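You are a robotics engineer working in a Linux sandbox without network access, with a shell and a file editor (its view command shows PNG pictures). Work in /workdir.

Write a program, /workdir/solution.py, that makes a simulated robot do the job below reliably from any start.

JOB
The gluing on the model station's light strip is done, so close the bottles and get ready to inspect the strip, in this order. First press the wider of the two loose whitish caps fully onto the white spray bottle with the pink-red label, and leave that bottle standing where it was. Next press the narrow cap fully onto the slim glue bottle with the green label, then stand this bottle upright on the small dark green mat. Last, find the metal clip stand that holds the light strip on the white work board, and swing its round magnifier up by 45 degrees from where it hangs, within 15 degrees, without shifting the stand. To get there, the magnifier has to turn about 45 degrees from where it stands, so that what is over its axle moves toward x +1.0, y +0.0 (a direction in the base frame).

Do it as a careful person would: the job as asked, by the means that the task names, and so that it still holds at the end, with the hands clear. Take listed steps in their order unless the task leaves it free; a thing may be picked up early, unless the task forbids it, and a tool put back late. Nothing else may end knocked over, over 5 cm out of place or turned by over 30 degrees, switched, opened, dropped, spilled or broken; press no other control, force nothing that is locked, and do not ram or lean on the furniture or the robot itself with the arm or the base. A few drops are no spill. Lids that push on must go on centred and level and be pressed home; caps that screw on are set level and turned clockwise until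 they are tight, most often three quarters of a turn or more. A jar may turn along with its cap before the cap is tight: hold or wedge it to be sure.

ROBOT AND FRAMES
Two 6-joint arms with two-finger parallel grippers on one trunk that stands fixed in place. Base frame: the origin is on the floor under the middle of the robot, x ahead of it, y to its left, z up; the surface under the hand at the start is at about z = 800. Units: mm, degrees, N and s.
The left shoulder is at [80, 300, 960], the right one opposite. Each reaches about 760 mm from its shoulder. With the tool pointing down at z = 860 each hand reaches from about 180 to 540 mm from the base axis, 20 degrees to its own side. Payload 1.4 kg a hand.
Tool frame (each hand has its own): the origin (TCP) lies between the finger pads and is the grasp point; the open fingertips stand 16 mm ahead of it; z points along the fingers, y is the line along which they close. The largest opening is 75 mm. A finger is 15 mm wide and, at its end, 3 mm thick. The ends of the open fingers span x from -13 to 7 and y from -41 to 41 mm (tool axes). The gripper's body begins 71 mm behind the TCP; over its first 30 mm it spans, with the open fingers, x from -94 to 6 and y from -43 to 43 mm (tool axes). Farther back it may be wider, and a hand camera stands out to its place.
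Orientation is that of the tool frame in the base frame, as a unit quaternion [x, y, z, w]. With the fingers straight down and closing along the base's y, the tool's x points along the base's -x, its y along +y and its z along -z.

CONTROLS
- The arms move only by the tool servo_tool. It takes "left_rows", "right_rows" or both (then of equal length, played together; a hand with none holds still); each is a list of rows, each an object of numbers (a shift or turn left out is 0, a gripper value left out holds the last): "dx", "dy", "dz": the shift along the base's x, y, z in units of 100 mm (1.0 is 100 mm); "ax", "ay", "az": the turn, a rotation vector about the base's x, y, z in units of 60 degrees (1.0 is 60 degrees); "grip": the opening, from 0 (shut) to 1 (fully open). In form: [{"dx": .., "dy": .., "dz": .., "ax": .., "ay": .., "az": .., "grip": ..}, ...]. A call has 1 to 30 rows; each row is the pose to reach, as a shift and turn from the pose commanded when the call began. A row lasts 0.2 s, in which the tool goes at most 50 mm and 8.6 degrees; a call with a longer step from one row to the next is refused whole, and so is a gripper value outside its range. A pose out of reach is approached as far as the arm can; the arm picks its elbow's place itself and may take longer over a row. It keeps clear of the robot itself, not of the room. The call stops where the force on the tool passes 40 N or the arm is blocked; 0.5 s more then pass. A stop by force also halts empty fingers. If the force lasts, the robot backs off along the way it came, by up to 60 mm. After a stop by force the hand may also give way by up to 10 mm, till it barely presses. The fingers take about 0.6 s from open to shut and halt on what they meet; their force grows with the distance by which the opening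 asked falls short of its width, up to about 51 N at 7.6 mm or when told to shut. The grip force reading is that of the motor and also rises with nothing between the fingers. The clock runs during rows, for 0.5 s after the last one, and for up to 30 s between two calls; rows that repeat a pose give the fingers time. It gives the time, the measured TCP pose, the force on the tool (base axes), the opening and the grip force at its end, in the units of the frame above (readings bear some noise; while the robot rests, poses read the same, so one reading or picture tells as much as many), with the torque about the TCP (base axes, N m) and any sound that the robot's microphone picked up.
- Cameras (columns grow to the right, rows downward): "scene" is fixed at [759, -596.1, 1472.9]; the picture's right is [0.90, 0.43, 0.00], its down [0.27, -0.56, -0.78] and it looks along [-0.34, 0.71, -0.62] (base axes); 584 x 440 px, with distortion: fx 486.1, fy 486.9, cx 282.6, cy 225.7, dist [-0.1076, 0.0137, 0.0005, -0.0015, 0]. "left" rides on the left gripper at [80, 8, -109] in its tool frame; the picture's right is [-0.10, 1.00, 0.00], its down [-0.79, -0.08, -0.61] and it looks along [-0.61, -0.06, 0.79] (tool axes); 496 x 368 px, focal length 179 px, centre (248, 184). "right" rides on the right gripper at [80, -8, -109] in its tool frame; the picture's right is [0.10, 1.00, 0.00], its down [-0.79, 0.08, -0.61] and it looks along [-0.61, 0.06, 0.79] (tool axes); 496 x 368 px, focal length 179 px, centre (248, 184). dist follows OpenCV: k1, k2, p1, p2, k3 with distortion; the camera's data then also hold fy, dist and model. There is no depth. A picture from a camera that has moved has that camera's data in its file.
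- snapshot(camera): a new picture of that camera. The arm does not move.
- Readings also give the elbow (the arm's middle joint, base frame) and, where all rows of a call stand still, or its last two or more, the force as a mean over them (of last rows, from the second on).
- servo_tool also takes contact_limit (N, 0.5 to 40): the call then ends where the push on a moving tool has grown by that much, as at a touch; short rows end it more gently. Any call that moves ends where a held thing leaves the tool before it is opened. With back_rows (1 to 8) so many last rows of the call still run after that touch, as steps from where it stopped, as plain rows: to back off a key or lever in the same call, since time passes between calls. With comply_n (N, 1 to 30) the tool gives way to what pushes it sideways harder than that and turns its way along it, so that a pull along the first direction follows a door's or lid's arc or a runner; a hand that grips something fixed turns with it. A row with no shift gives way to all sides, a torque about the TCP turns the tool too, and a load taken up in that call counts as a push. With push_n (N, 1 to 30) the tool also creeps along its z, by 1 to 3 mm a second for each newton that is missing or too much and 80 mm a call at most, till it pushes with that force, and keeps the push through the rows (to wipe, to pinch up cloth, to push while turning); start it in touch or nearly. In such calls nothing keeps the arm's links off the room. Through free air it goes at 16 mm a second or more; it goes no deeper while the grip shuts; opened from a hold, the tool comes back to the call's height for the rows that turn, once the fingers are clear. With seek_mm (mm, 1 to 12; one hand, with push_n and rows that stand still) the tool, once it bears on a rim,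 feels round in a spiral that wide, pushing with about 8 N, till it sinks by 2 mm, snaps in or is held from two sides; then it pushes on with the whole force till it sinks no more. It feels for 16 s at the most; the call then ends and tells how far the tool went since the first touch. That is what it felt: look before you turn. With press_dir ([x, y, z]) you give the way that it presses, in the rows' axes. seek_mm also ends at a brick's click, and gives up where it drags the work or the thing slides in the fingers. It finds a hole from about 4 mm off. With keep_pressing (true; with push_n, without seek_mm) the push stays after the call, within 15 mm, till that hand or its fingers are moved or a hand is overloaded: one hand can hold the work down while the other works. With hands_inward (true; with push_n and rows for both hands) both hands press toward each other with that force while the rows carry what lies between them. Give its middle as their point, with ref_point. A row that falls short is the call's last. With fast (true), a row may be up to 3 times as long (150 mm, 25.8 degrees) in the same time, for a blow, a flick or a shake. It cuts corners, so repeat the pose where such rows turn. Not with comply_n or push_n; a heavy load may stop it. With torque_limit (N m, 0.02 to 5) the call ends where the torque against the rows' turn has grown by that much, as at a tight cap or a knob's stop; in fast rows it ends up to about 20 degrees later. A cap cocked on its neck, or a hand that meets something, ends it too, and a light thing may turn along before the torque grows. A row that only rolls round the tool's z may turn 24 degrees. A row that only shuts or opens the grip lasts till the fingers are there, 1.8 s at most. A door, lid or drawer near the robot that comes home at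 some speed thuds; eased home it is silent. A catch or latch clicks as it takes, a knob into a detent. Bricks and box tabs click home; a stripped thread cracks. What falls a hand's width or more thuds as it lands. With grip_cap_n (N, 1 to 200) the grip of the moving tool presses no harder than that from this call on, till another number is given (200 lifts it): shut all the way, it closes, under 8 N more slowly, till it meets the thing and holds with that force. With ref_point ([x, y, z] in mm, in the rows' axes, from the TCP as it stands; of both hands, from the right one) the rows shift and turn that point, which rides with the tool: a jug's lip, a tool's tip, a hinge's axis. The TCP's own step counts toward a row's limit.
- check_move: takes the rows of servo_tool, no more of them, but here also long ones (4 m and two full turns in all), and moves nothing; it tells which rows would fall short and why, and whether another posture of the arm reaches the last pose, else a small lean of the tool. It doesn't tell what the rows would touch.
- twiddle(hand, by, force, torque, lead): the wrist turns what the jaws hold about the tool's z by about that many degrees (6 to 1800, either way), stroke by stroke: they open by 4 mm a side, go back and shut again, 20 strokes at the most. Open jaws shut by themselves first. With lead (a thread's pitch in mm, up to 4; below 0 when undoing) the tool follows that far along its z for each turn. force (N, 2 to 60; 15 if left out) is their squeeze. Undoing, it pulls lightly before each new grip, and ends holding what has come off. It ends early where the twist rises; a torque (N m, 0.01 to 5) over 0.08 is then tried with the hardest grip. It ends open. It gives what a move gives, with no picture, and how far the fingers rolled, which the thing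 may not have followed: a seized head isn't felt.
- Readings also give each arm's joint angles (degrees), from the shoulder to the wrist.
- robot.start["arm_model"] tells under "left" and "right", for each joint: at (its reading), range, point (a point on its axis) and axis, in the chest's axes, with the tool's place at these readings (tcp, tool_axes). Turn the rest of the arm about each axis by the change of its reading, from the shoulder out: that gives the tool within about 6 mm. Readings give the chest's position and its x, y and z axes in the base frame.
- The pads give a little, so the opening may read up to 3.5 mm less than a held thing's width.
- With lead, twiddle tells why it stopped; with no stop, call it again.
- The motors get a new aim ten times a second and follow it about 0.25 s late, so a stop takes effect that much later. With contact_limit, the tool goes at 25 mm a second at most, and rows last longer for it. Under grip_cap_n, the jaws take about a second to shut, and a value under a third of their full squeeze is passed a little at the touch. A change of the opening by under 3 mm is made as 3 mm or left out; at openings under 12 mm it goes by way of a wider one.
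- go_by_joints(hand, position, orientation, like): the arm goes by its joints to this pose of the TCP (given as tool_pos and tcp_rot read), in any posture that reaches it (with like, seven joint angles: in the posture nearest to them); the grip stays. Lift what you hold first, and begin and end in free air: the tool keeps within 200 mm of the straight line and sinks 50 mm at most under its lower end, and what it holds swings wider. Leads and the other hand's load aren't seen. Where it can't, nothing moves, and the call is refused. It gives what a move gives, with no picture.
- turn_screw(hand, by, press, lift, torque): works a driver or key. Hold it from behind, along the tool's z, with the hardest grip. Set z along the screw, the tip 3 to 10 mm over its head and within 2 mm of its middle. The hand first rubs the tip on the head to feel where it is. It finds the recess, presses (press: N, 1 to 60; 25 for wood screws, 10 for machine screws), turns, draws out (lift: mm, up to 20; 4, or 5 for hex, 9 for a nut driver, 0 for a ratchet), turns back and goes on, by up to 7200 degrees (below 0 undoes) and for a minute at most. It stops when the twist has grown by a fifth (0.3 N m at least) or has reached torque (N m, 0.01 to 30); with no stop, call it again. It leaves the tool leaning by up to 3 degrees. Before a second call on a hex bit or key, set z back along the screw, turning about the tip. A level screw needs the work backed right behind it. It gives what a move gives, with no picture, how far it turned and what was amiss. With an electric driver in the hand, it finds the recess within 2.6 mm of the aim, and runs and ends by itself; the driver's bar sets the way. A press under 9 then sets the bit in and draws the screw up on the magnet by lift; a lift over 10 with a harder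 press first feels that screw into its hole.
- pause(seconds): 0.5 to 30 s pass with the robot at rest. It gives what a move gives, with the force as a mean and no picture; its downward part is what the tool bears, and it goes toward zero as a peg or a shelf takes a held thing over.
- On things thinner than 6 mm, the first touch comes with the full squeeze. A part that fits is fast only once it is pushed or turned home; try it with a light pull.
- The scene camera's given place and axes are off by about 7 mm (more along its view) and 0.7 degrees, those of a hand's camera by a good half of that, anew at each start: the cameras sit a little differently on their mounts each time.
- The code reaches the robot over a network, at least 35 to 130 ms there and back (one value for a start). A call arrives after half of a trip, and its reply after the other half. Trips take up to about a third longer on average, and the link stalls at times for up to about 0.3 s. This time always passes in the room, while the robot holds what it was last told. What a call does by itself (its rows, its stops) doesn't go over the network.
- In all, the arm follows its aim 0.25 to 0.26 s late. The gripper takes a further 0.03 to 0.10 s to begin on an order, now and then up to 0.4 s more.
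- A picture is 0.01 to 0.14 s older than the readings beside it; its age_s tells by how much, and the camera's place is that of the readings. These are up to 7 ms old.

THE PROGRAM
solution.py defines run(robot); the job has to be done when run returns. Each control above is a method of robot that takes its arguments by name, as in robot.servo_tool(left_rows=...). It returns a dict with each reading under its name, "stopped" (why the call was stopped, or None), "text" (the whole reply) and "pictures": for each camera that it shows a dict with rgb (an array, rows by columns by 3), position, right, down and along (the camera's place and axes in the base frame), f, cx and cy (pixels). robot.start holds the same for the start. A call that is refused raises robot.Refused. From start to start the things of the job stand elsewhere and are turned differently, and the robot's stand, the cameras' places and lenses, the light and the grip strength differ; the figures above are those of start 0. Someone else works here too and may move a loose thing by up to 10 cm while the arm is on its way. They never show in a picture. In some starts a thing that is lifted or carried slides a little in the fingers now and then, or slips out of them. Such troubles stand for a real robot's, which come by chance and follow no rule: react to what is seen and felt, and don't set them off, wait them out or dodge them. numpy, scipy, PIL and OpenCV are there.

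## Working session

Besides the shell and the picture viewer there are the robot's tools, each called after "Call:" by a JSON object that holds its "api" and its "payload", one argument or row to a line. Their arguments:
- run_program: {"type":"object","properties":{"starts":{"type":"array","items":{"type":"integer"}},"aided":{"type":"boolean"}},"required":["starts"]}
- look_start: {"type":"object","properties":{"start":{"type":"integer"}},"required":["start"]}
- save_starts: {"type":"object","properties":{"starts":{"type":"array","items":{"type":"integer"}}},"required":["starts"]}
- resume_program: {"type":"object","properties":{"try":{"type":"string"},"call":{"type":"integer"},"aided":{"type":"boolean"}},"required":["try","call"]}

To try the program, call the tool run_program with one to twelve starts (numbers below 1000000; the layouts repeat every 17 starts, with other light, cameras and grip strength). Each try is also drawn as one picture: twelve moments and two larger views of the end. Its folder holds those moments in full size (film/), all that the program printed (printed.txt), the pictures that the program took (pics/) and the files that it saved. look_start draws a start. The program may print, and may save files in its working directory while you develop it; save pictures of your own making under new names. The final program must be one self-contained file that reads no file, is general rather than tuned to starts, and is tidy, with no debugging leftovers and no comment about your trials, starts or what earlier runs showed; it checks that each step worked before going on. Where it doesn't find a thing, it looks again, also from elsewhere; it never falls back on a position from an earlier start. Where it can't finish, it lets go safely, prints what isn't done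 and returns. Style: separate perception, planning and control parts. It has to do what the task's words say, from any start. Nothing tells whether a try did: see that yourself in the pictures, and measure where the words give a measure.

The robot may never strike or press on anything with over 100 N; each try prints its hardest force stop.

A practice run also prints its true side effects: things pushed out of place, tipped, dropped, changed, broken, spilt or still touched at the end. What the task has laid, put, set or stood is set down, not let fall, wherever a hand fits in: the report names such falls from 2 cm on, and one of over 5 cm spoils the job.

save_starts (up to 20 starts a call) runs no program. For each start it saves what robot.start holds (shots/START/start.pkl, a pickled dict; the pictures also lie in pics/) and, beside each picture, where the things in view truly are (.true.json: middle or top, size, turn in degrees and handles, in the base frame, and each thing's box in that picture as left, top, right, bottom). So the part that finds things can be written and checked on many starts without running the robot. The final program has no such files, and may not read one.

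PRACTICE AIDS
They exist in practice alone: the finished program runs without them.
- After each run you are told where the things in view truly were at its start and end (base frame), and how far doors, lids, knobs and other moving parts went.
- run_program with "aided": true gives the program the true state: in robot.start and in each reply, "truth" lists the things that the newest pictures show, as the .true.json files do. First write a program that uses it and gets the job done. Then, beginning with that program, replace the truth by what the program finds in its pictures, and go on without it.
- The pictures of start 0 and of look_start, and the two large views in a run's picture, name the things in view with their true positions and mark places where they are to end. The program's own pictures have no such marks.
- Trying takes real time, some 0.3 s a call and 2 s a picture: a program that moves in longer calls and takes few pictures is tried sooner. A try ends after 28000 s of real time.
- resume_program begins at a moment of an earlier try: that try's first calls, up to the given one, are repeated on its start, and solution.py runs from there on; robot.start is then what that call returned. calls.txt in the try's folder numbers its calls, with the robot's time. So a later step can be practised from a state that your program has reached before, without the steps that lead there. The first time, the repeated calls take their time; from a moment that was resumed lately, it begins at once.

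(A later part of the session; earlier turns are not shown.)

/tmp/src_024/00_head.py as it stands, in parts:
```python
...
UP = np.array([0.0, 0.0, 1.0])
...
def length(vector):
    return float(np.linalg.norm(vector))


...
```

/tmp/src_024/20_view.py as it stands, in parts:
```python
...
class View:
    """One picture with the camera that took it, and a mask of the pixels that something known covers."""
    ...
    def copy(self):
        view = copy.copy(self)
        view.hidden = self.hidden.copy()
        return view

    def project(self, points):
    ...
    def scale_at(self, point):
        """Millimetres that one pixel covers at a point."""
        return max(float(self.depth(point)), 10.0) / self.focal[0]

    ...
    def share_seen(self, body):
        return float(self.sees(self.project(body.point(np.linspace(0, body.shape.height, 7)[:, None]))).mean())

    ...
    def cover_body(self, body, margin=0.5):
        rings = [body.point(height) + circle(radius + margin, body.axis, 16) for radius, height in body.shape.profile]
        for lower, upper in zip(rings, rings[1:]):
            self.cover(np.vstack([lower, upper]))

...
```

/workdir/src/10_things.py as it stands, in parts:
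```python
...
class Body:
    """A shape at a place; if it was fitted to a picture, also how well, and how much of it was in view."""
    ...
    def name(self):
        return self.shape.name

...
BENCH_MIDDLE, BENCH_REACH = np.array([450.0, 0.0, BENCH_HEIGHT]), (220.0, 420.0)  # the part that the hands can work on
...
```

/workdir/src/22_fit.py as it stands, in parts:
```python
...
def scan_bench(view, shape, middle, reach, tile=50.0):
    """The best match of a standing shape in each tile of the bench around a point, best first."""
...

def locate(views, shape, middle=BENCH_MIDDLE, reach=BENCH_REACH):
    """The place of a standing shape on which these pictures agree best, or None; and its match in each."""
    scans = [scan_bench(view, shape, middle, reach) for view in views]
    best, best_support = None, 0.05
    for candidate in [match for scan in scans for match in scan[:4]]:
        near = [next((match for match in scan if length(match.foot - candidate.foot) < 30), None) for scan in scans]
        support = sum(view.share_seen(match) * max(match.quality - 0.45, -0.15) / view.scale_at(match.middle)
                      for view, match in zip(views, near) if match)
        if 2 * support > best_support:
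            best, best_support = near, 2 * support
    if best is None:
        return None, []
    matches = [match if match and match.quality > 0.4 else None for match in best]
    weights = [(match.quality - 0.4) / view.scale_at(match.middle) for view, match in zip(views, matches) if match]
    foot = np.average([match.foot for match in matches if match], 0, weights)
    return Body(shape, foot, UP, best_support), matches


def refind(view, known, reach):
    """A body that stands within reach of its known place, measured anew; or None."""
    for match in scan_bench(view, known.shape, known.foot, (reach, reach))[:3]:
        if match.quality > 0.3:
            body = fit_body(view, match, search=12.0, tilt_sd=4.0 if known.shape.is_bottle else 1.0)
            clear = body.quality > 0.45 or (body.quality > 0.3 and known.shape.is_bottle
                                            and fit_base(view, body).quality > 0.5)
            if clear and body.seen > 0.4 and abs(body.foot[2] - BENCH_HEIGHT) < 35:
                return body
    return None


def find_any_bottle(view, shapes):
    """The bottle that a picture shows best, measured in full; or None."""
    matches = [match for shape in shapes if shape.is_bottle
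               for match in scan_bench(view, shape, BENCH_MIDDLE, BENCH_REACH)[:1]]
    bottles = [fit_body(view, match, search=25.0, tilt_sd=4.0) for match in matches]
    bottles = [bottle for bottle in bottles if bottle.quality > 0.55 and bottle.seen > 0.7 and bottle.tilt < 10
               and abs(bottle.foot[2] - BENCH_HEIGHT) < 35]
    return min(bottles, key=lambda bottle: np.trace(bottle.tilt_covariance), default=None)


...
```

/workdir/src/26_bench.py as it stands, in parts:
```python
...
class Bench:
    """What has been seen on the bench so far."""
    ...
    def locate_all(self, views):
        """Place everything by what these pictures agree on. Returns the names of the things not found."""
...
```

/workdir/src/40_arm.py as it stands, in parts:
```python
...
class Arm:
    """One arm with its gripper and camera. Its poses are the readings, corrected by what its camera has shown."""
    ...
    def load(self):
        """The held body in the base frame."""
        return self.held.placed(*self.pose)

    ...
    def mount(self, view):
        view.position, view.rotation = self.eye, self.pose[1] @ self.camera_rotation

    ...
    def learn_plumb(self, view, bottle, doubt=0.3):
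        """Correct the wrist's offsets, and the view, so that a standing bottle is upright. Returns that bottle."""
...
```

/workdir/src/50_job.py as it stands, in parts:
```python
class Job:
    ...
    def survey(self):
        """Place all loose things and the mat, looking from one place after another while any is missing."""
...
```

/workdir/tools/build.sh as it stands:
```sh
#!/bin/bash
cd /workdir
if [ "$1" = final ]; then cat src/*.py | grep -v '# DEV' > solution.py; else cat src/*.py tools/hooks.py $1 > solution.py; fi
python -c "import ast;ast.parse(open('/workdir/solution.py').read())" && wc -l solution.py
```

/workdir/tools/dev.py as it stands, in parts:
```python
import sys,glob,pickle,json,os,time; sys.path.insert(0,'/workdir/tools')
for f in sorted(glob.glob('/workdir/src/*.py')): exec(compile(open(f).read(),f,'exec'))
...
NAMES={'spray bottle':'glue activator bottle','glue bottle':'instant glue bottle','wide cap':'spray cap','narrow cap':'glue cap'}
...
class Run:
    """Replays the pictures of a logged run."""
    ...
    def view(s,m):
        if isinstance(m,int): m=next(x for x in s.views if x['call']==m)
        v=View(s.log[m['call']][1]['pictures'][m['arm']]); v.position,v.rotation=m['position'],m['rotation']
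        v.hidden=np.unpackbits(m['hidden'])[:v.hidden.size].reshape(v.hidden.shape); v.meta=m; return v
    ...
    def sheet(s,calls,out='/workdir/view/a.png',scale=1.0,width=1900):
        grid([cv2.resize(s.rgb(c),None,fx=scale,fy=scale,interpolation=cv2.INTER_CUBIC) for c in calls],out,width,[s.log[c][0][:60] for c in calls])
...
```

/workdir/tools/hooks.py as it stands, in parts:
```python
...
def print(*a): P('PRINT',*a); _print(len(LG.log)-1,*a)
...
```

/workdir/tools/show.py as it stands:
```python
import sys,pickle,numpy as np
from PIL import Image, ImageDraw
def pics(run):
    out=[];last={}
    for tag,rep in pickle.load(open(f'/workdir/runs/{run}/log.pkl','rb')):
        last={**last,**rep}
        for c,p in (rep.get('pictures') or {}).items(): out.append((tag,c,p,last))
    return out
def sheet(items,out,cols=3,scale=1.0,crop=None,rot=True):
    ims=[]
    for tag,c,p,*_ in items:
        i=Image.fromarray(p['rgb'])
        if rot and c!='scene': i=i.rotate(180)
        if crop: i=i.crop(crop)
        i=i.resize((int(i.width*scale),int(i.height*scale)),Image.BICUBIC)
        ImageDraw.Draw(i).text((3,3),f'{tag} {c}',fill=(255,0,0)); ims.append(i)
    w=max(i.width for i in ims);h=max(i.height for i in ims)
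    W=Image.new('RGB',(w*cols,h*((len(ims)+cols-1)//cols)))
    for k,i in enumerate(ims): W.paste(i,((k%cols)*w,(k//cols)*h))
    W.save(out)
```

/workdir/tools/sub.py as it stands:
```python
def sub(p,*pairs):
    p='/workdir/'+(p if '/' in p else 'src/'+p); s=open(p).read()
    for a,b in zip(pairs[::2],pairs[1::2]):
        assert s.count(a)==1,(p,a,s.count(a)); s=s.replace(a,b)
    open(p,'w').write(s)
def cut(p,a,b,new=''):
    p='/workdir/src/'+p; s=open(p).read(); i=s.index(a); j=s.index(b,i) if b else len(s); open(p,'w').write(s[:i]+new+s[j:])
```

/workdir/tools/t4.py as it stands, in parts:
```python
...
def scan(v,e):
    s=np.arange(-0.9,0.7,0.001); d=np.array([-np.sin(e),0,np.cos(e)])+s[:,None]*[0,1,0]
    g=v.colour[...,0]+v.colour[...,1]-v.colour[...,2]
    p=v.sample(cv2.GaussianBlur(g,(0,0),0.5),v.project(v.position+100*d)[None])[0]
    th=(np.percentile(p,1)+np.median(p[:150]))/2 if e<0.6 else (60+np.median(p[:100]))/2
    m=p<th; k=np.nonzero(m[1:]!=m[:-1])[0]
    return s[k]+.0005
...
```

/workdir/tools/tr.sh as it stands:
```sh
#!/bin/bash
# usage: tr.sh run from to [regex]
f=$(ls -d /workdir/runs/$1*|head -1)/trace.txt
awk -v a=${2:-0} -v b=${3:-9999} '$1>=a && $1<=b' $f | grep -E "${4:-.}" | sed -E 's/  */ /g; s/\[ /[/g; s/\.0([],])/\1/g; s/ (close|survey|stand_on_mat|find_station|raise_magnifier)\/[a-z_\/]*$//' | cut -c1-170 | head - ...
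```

```bash
cd /workdir && cat > tools/t41.py <<'EOF'
from dev import *
r=Run(sys.argv[1]); ms=[m for m in r.views if 'survey' in m['tag']][:3]
vs=[r.view(m) for m in ms]; T={}
for m in ms: T.update(m['T'])
for sh in Bench().shapes:
    t=np.r_[T[NAMES[sh.name]]['centre'][:2],800]; print(sh.name,t)
    for m,v in zip(ms,vs):
        sc=scan_bench(v,sh,BENCH_MIDDLE,BENCH_REACH)
        print('   ',m['arm'],[(tuple((x.foot-t)[:2].round().astype(int).tolist()),round(x.quality,2),round(v.share_seen(x),1),round(v.scale_at(x.middle),1)) for x in sc[:4]])
    b,mt=locate(vs,sh); print('  ->',b.foot-t,b.quality)
    for v,x in zip(vs,mt): v.cover_body(x or b,2.0)
r.sheet([m['call'] for m in ms],width=1700)
EOF
cd tools && python t41.py 027_start32; cd ..; grep -h located runs/02[3467]*/trace.txt | sed -E 's/.*located ([a-z]+ [a-z]+).*err \[ *([-0-9.]+) +([-0-9.]+).*support (.*)/\1 \2 \3 \4/' | awk '{e=sqrt($3*$3+$4*$4); n++; if(e>25) print} END{print n}'
```

```text
spray bottle [403. -72. 800.]
    scene [((3, -12), 0.82, 1.0, np.float64(1.8)), ((7, -3), 0.6, 1.0, np.float64(1.8)), ((255, 165), 0.45, 1.0, np.float64(1.5)), ((255, 264), 0.43, 1.0, np.float64(1.4))]
    left [((1, 14), 0.89, 1.0, np.float64(1.9)), ((8, -2), 0.56, 1.0, np.float64(2.0)), ((20, -21), 0.5, 1.0, np.float64(2.1)), ((-17, 46), 0.5, 1.0, np.float64(1.8))]
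    right [((8, 18), 0.89, 0.9, np.float64(1.7)), ((32, 41), 0.76, 0.7, np.float64(1.9)), ((34, 46), 0.7, 0.7, np.float64(1.9)), ((128, 287), 0.6, 0.9, np.float64(2.8))]
  -> [ 4.28  7.69 -0.  ] 1.315828873366636
glue bottle [483. 129. 800.]
    scene [((-1, -22), 0.51, 1.0, np.float64(1.6)), ((129, -259), 0.47, 1.0, np.float64(1.8)), ((170, 68), 0.46, 1.0, np.float64(1.5)), ((-216, 179), 0.46, 0.0, np.float64(1.5))]
    left [((-5, 8), 0.92, 1.0, np.float64(1.9)), ((-8, 9), 0.86, 1.0, np.float64(1.9)), ((17, -2), 0.7, 1.0, np.float64(2.0)), ((124, 178), 0.47, 1.0, np.float64(2.1))]
    right [((28, 38), 0.82, 1.0, np.float64(2.6)), ((34, 45), 0.79, 1.0, np.float64(2.7)), ((58, 80), 0.76, 0.9, np.float64(2.8)), ((90, 137), 0.72, 0.7, np.float64(3.1))]
  -> [-3.83  1.96  0.  ] 0.535461062519028
wide cap [ 500. -160.  800.]
    scene [((4, -9), 0.95, 1.0, np.float64(1.9)), ((4, -14), 0.81, 1.0, np.float64(1.9)), ((-231, 463), 0.55, 0.0, np.float64(1.5)), ((-10, 334), 0.52, 1.0, np.float64(1.6))]
    left [((-3, 25), 0.96, 1.0, np.float64(2.6)), ((-8, 35), 0.8, 1.0, np.float64(2.6)), ((-13, 347), 0.74, 1.0, np.float64(1.9)), ((176, 528), 0.57, 1.0, np.float64(2.4))]
    right [((5, 10), 0.97, 1.0, np.float64(2.1)), ((96, 456), 0.82, 0.1, np.float64(3.3)), ((19, 382), 0.77, 0.4, np.float64(2.9)), ((18, 381), 0.77, 0.4, np.float64(2.9))]
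  -> [2.37 6.99 0.  ] 1.410852522292863
narrow cap [490. 180. 800.]
    scene [((5, -6), 0.88, 1.0, np.float64(1.6)), ((5, -7), 0.87, 1.0, np.float64(1.6)), ((156, -101), 0.62, 1.0, np.float64(1.6)), ((-216, 120), 0.61, 0.9, np.float64(1.6))]
    left [((-3, 7), 0.94, 1.0, np.float64(2.0)), ((-186, -408), 0.54, 1.0, np.float64(2.0)), ((-188, -399), 0.54, 1.0, np.float64(1.9)), ((70, 25), 0.52, 0.4, np.float64(2.2))]
    right [((33, 50), 0.84, 0.6, np.float64(2.9)), ((31, 47), 0.84, 0.6, np.float64(2.9)), ((32, 48), 0.84, 0.4, np.float64(2.9)), ((140, 166), 0.77, 0.9, np.float64(3.6))]
  -> [ 1.02  0.28 -0.  ] 1.0456382053886988
spray bottle -20.9 21. 1.62
glue bottle -19.2 20.1 1.03
narrow cap -19.1 21.1 1.38
glue bottle -3.8 -27.6 0.00
glue bottle -3.8 -27.6 0.00
glue bottle -3.8 -27.6 0.00
glue bottle -3.8 -27.6 0.00
glue bottle -3.8 -27.6 0.00
glue bottle -3.8 -27.6 0.00
glue bottle -3.8 -27.6 0.00
glue bottle -3.8 -27.6 0.00
glue bottle -3.8 -27.6 0.00
glue bottle -3.8 -27.6 0.00
glue bottle -3.8 -27.6 0.00
glue bottle -3.8 -27.6 0.00
wide cap -16.8 35.2 0.42
glue bottle 67. 77.2 0.24
wide cap 36.8 263.9 0.40
227
```

View /workdir/view/a.png

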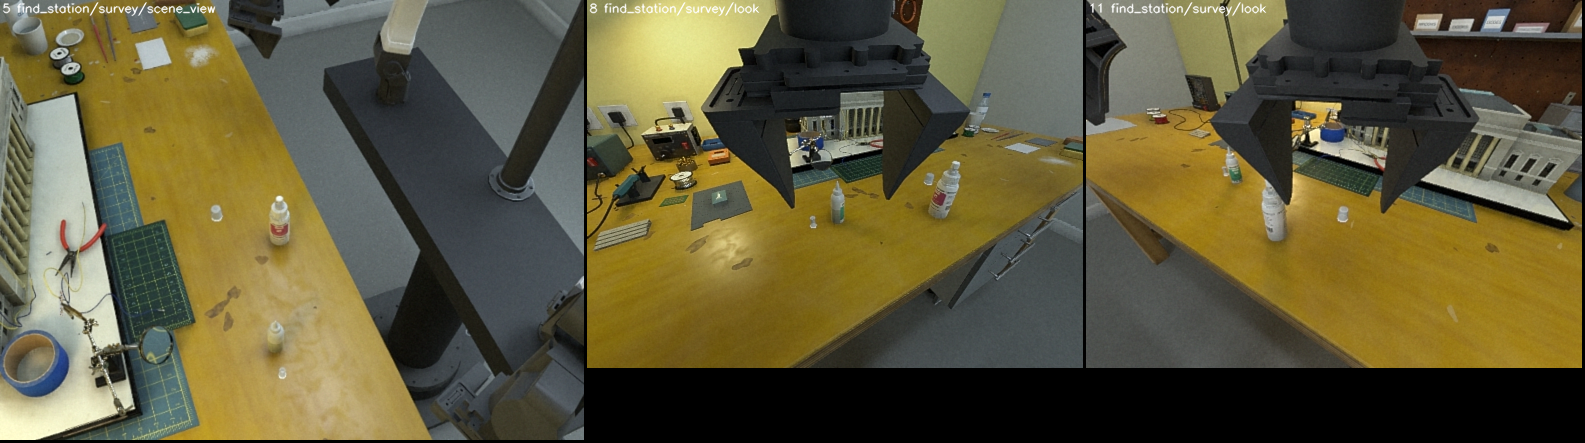

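```bash
cd /workdir && bash tools/tr.sh 027_start32 0 60 'plumb' 40; cat > tools/t42.py <<'EOF'
from dev import *
import copy
def relocate(r):
    ms=[m for m in r.views if m['tag'].split(' ')[1].startswith('find_station/survey')][:3]
    vs=[r.view(m) for m in ms]; T={}
    for m in ms: T.update(m['T'])
    class R: start=r.log[0][1]
    for m,v in zip(ms[1:],vs[1:]):
        a=Arm(R,m['arm']); a.joints=m['joints']; a.offsets=m['offsets'].copy(); a.mount(v)
        b=find_any_bottle(v,Bench().shapes)
        if b is not None: a.learn_plumb(v,b,doubt=1.2)
    return vs,T
if __name__=='__main__':
    D={}
    for d in sorted(glob.glob('/workdir/runs/02[3467]*')):
        r=Run(os.path.basename(d)); s=r.name.split('_')[1]
        if s in D and r.name!='027_start32': continue
        D[s if r.name!='027_start32' else 'x32']=relocate(r)
    pickle.dump({k:([v.__dict__ for v in vs],T) for k,(vs,T) in D.items()},open('/tmp/survey.pkl','wb')); print(len(D))
EOF
cd tools && time python t42.py
```

```text
8 plumb left spray bottle tilt [-0.9 0.9] off [0.7 0.2 -0.1]
11 plumb right spray bottle tilt [4.4 2.4] off [-3. -0.1 -0. ]
19 plumb left spray bottle tilt [-0.6 -0.5] off [0.7 -0.2 0.6]
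21 plumb left glue bottle tilt [0.3 -0.3] off [0.4 -0.3 0.6]
26 plumb left glue bottle tilt [0.8 -0. ] off [0.3 -0.6 0.1]
29 plumb right spray bottle tilt [-3.9 -4.7] off [-0.2 2.2 0.7]
33 plumb right spray bottle tilt [-0.4 -1.1] off [0.4 2.4 -0.3]
35 plumb right spray bottle tilt [-1.3 -1.4] off [1.5 2.3 -1.2]
47 plumb right spray bottle tilt [-0.2 -0.5] off [1.7 2.4 -1.4]
49 plumb right spray bottle tilt [-0. -0.5] off [1.8 2.6 -1.5]
51 plumb right spray bottle tilt [-0.2 -0.5] off [1.9 2.7 -1.6]
53 plumb right spray bottle tilt [-0.2 0. ] off [2. 2.6 -1.5]
55 plumb right spray bottle tilt [0.2 0.2] off [1.9 2.6 -1.5]
57 plumb right spray bottle tilt [0.1 0. ] off [1.9 2.6 -1.5]
59 plumb right spray bottle tilt [-0. 0.2] off [1.8 2.6 -1.4]
24
real	1m48.427s
user	1m43.932s
sys	0m2.675s
```

```bash
cd /workdir && cat > /tmp/p12.py <<'EOF'
import sys; sys.path.insert(0,'/workdir/tools')
from sub import sub,cut
cut('22_fit.py','def locate(views','def refind','''def match_near(view, scan, foot):
    """The best match of a scan that may be the thing on this foot, given how little a picture tells of distance."""
    return next((match for match in scan if length(match.foot - foot) < 80
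                 and length(view.project(match.foot) - view.project(foot)) < 16), None)


def locate(views, shape):
    """The place of a standing shape on which these pictures agree best, or None; and its match in each."""
    scans = [scan_bench(view, shape, BENCH_MIDDLE, BENCH_REACH) for view in views]
    best, best_support = None, 0.025
    for candidate in [match for scan in scans for match in scan[:4]]:
        near = [match_near(view, scan, candidate.foot) for view, scan in zip(views, scans)]
        support = sum(view.share_seen(match) * max(match.quality - 0.45, -0.15) / view.scale_at(match.middle)
                      for view, match in zip(views, near) if match)
        if support > best_support:
            best, best_support = near, support
    if best is None:
        return None, []
    matches = [match if match and match.quality > 0.4 else None for match in best]
    weights = [(match.quality - 0.4) / view.scale_at(match.middle) ** 3
               for view, match in zip(views, matches) if match]
    foot = np.average([match.foot for match in matches if match], 0, weights)
    return Body(shape, foot, UP, best_support), matches


''')
sub('22_fit.py','bottle.seen > 0.7 and','bottle.seen > 0.9 and')
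EOF
cat > tools/t43.py <<'EOF'
from dev import *
D=pickle.load(open('/tmp/survey.pkl','rb')); E=[]
for k,(vd,T) in D.items():
    vs=[]
    for d in vd: v=View.__new__(View); v.__dict__.update(d); vs.append(v)
    b=Bench(); miss=b.locate_all(vs)
    e=[length((x.foot-np.r_[T[NAMES[n]]['centre'][:2],800])) for n,x in b.bodies.items()]; E+=e
    if max(e)>18 or miss: print(k,np.round(e),np.round([x.quality for x in b.bodies.values()],2),miss)
print(np.median(E),np.percentile(E,90),max(E))
EOF
cd tools && python t43.py; python /tmp/p12.py; python t43.py
```

```text
start19 [14. 19. 14. 12.] [1.72 1.02 1.23 0.51] set()
start31 [  8.  13. 352. 326.] [1.06 0.9  0.6  0.75] set()
start35 [28. 27. 20. 26.] [1.63 1.03 1.06 1.38] set()
start41 [18. 14. 39. 15.] [0.84 0.94 0.42 1.  ] set()
start46 [22. 12. 17.  3.] [0.72 1.54 1.12 0.98] set()
start49 [19. 17. 24. 12.] [0.86 0.43 0.85 0.98] set()
x32 [  7. 102. 266.   3.] [0.84 0.24 0.4  1.05] set()
9.467826224666084 21.196968364058904 352.315231642922
start35 [29. 23. 21. 22.] [0.81 0.52 0.53 0.69] set()
start41 [18. 17. 11. 16.] [0.42 0.61 0.7  0.65] set()
start49 [21. 17. 18. 12.] [0.67 0.39 0.68 0.45] set()
8.903826265042444 16.888423056189936 28.72021147679035
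```

```bash
cd /workdir && bash tools/build.sh
```

```text
1814 solution.py
```

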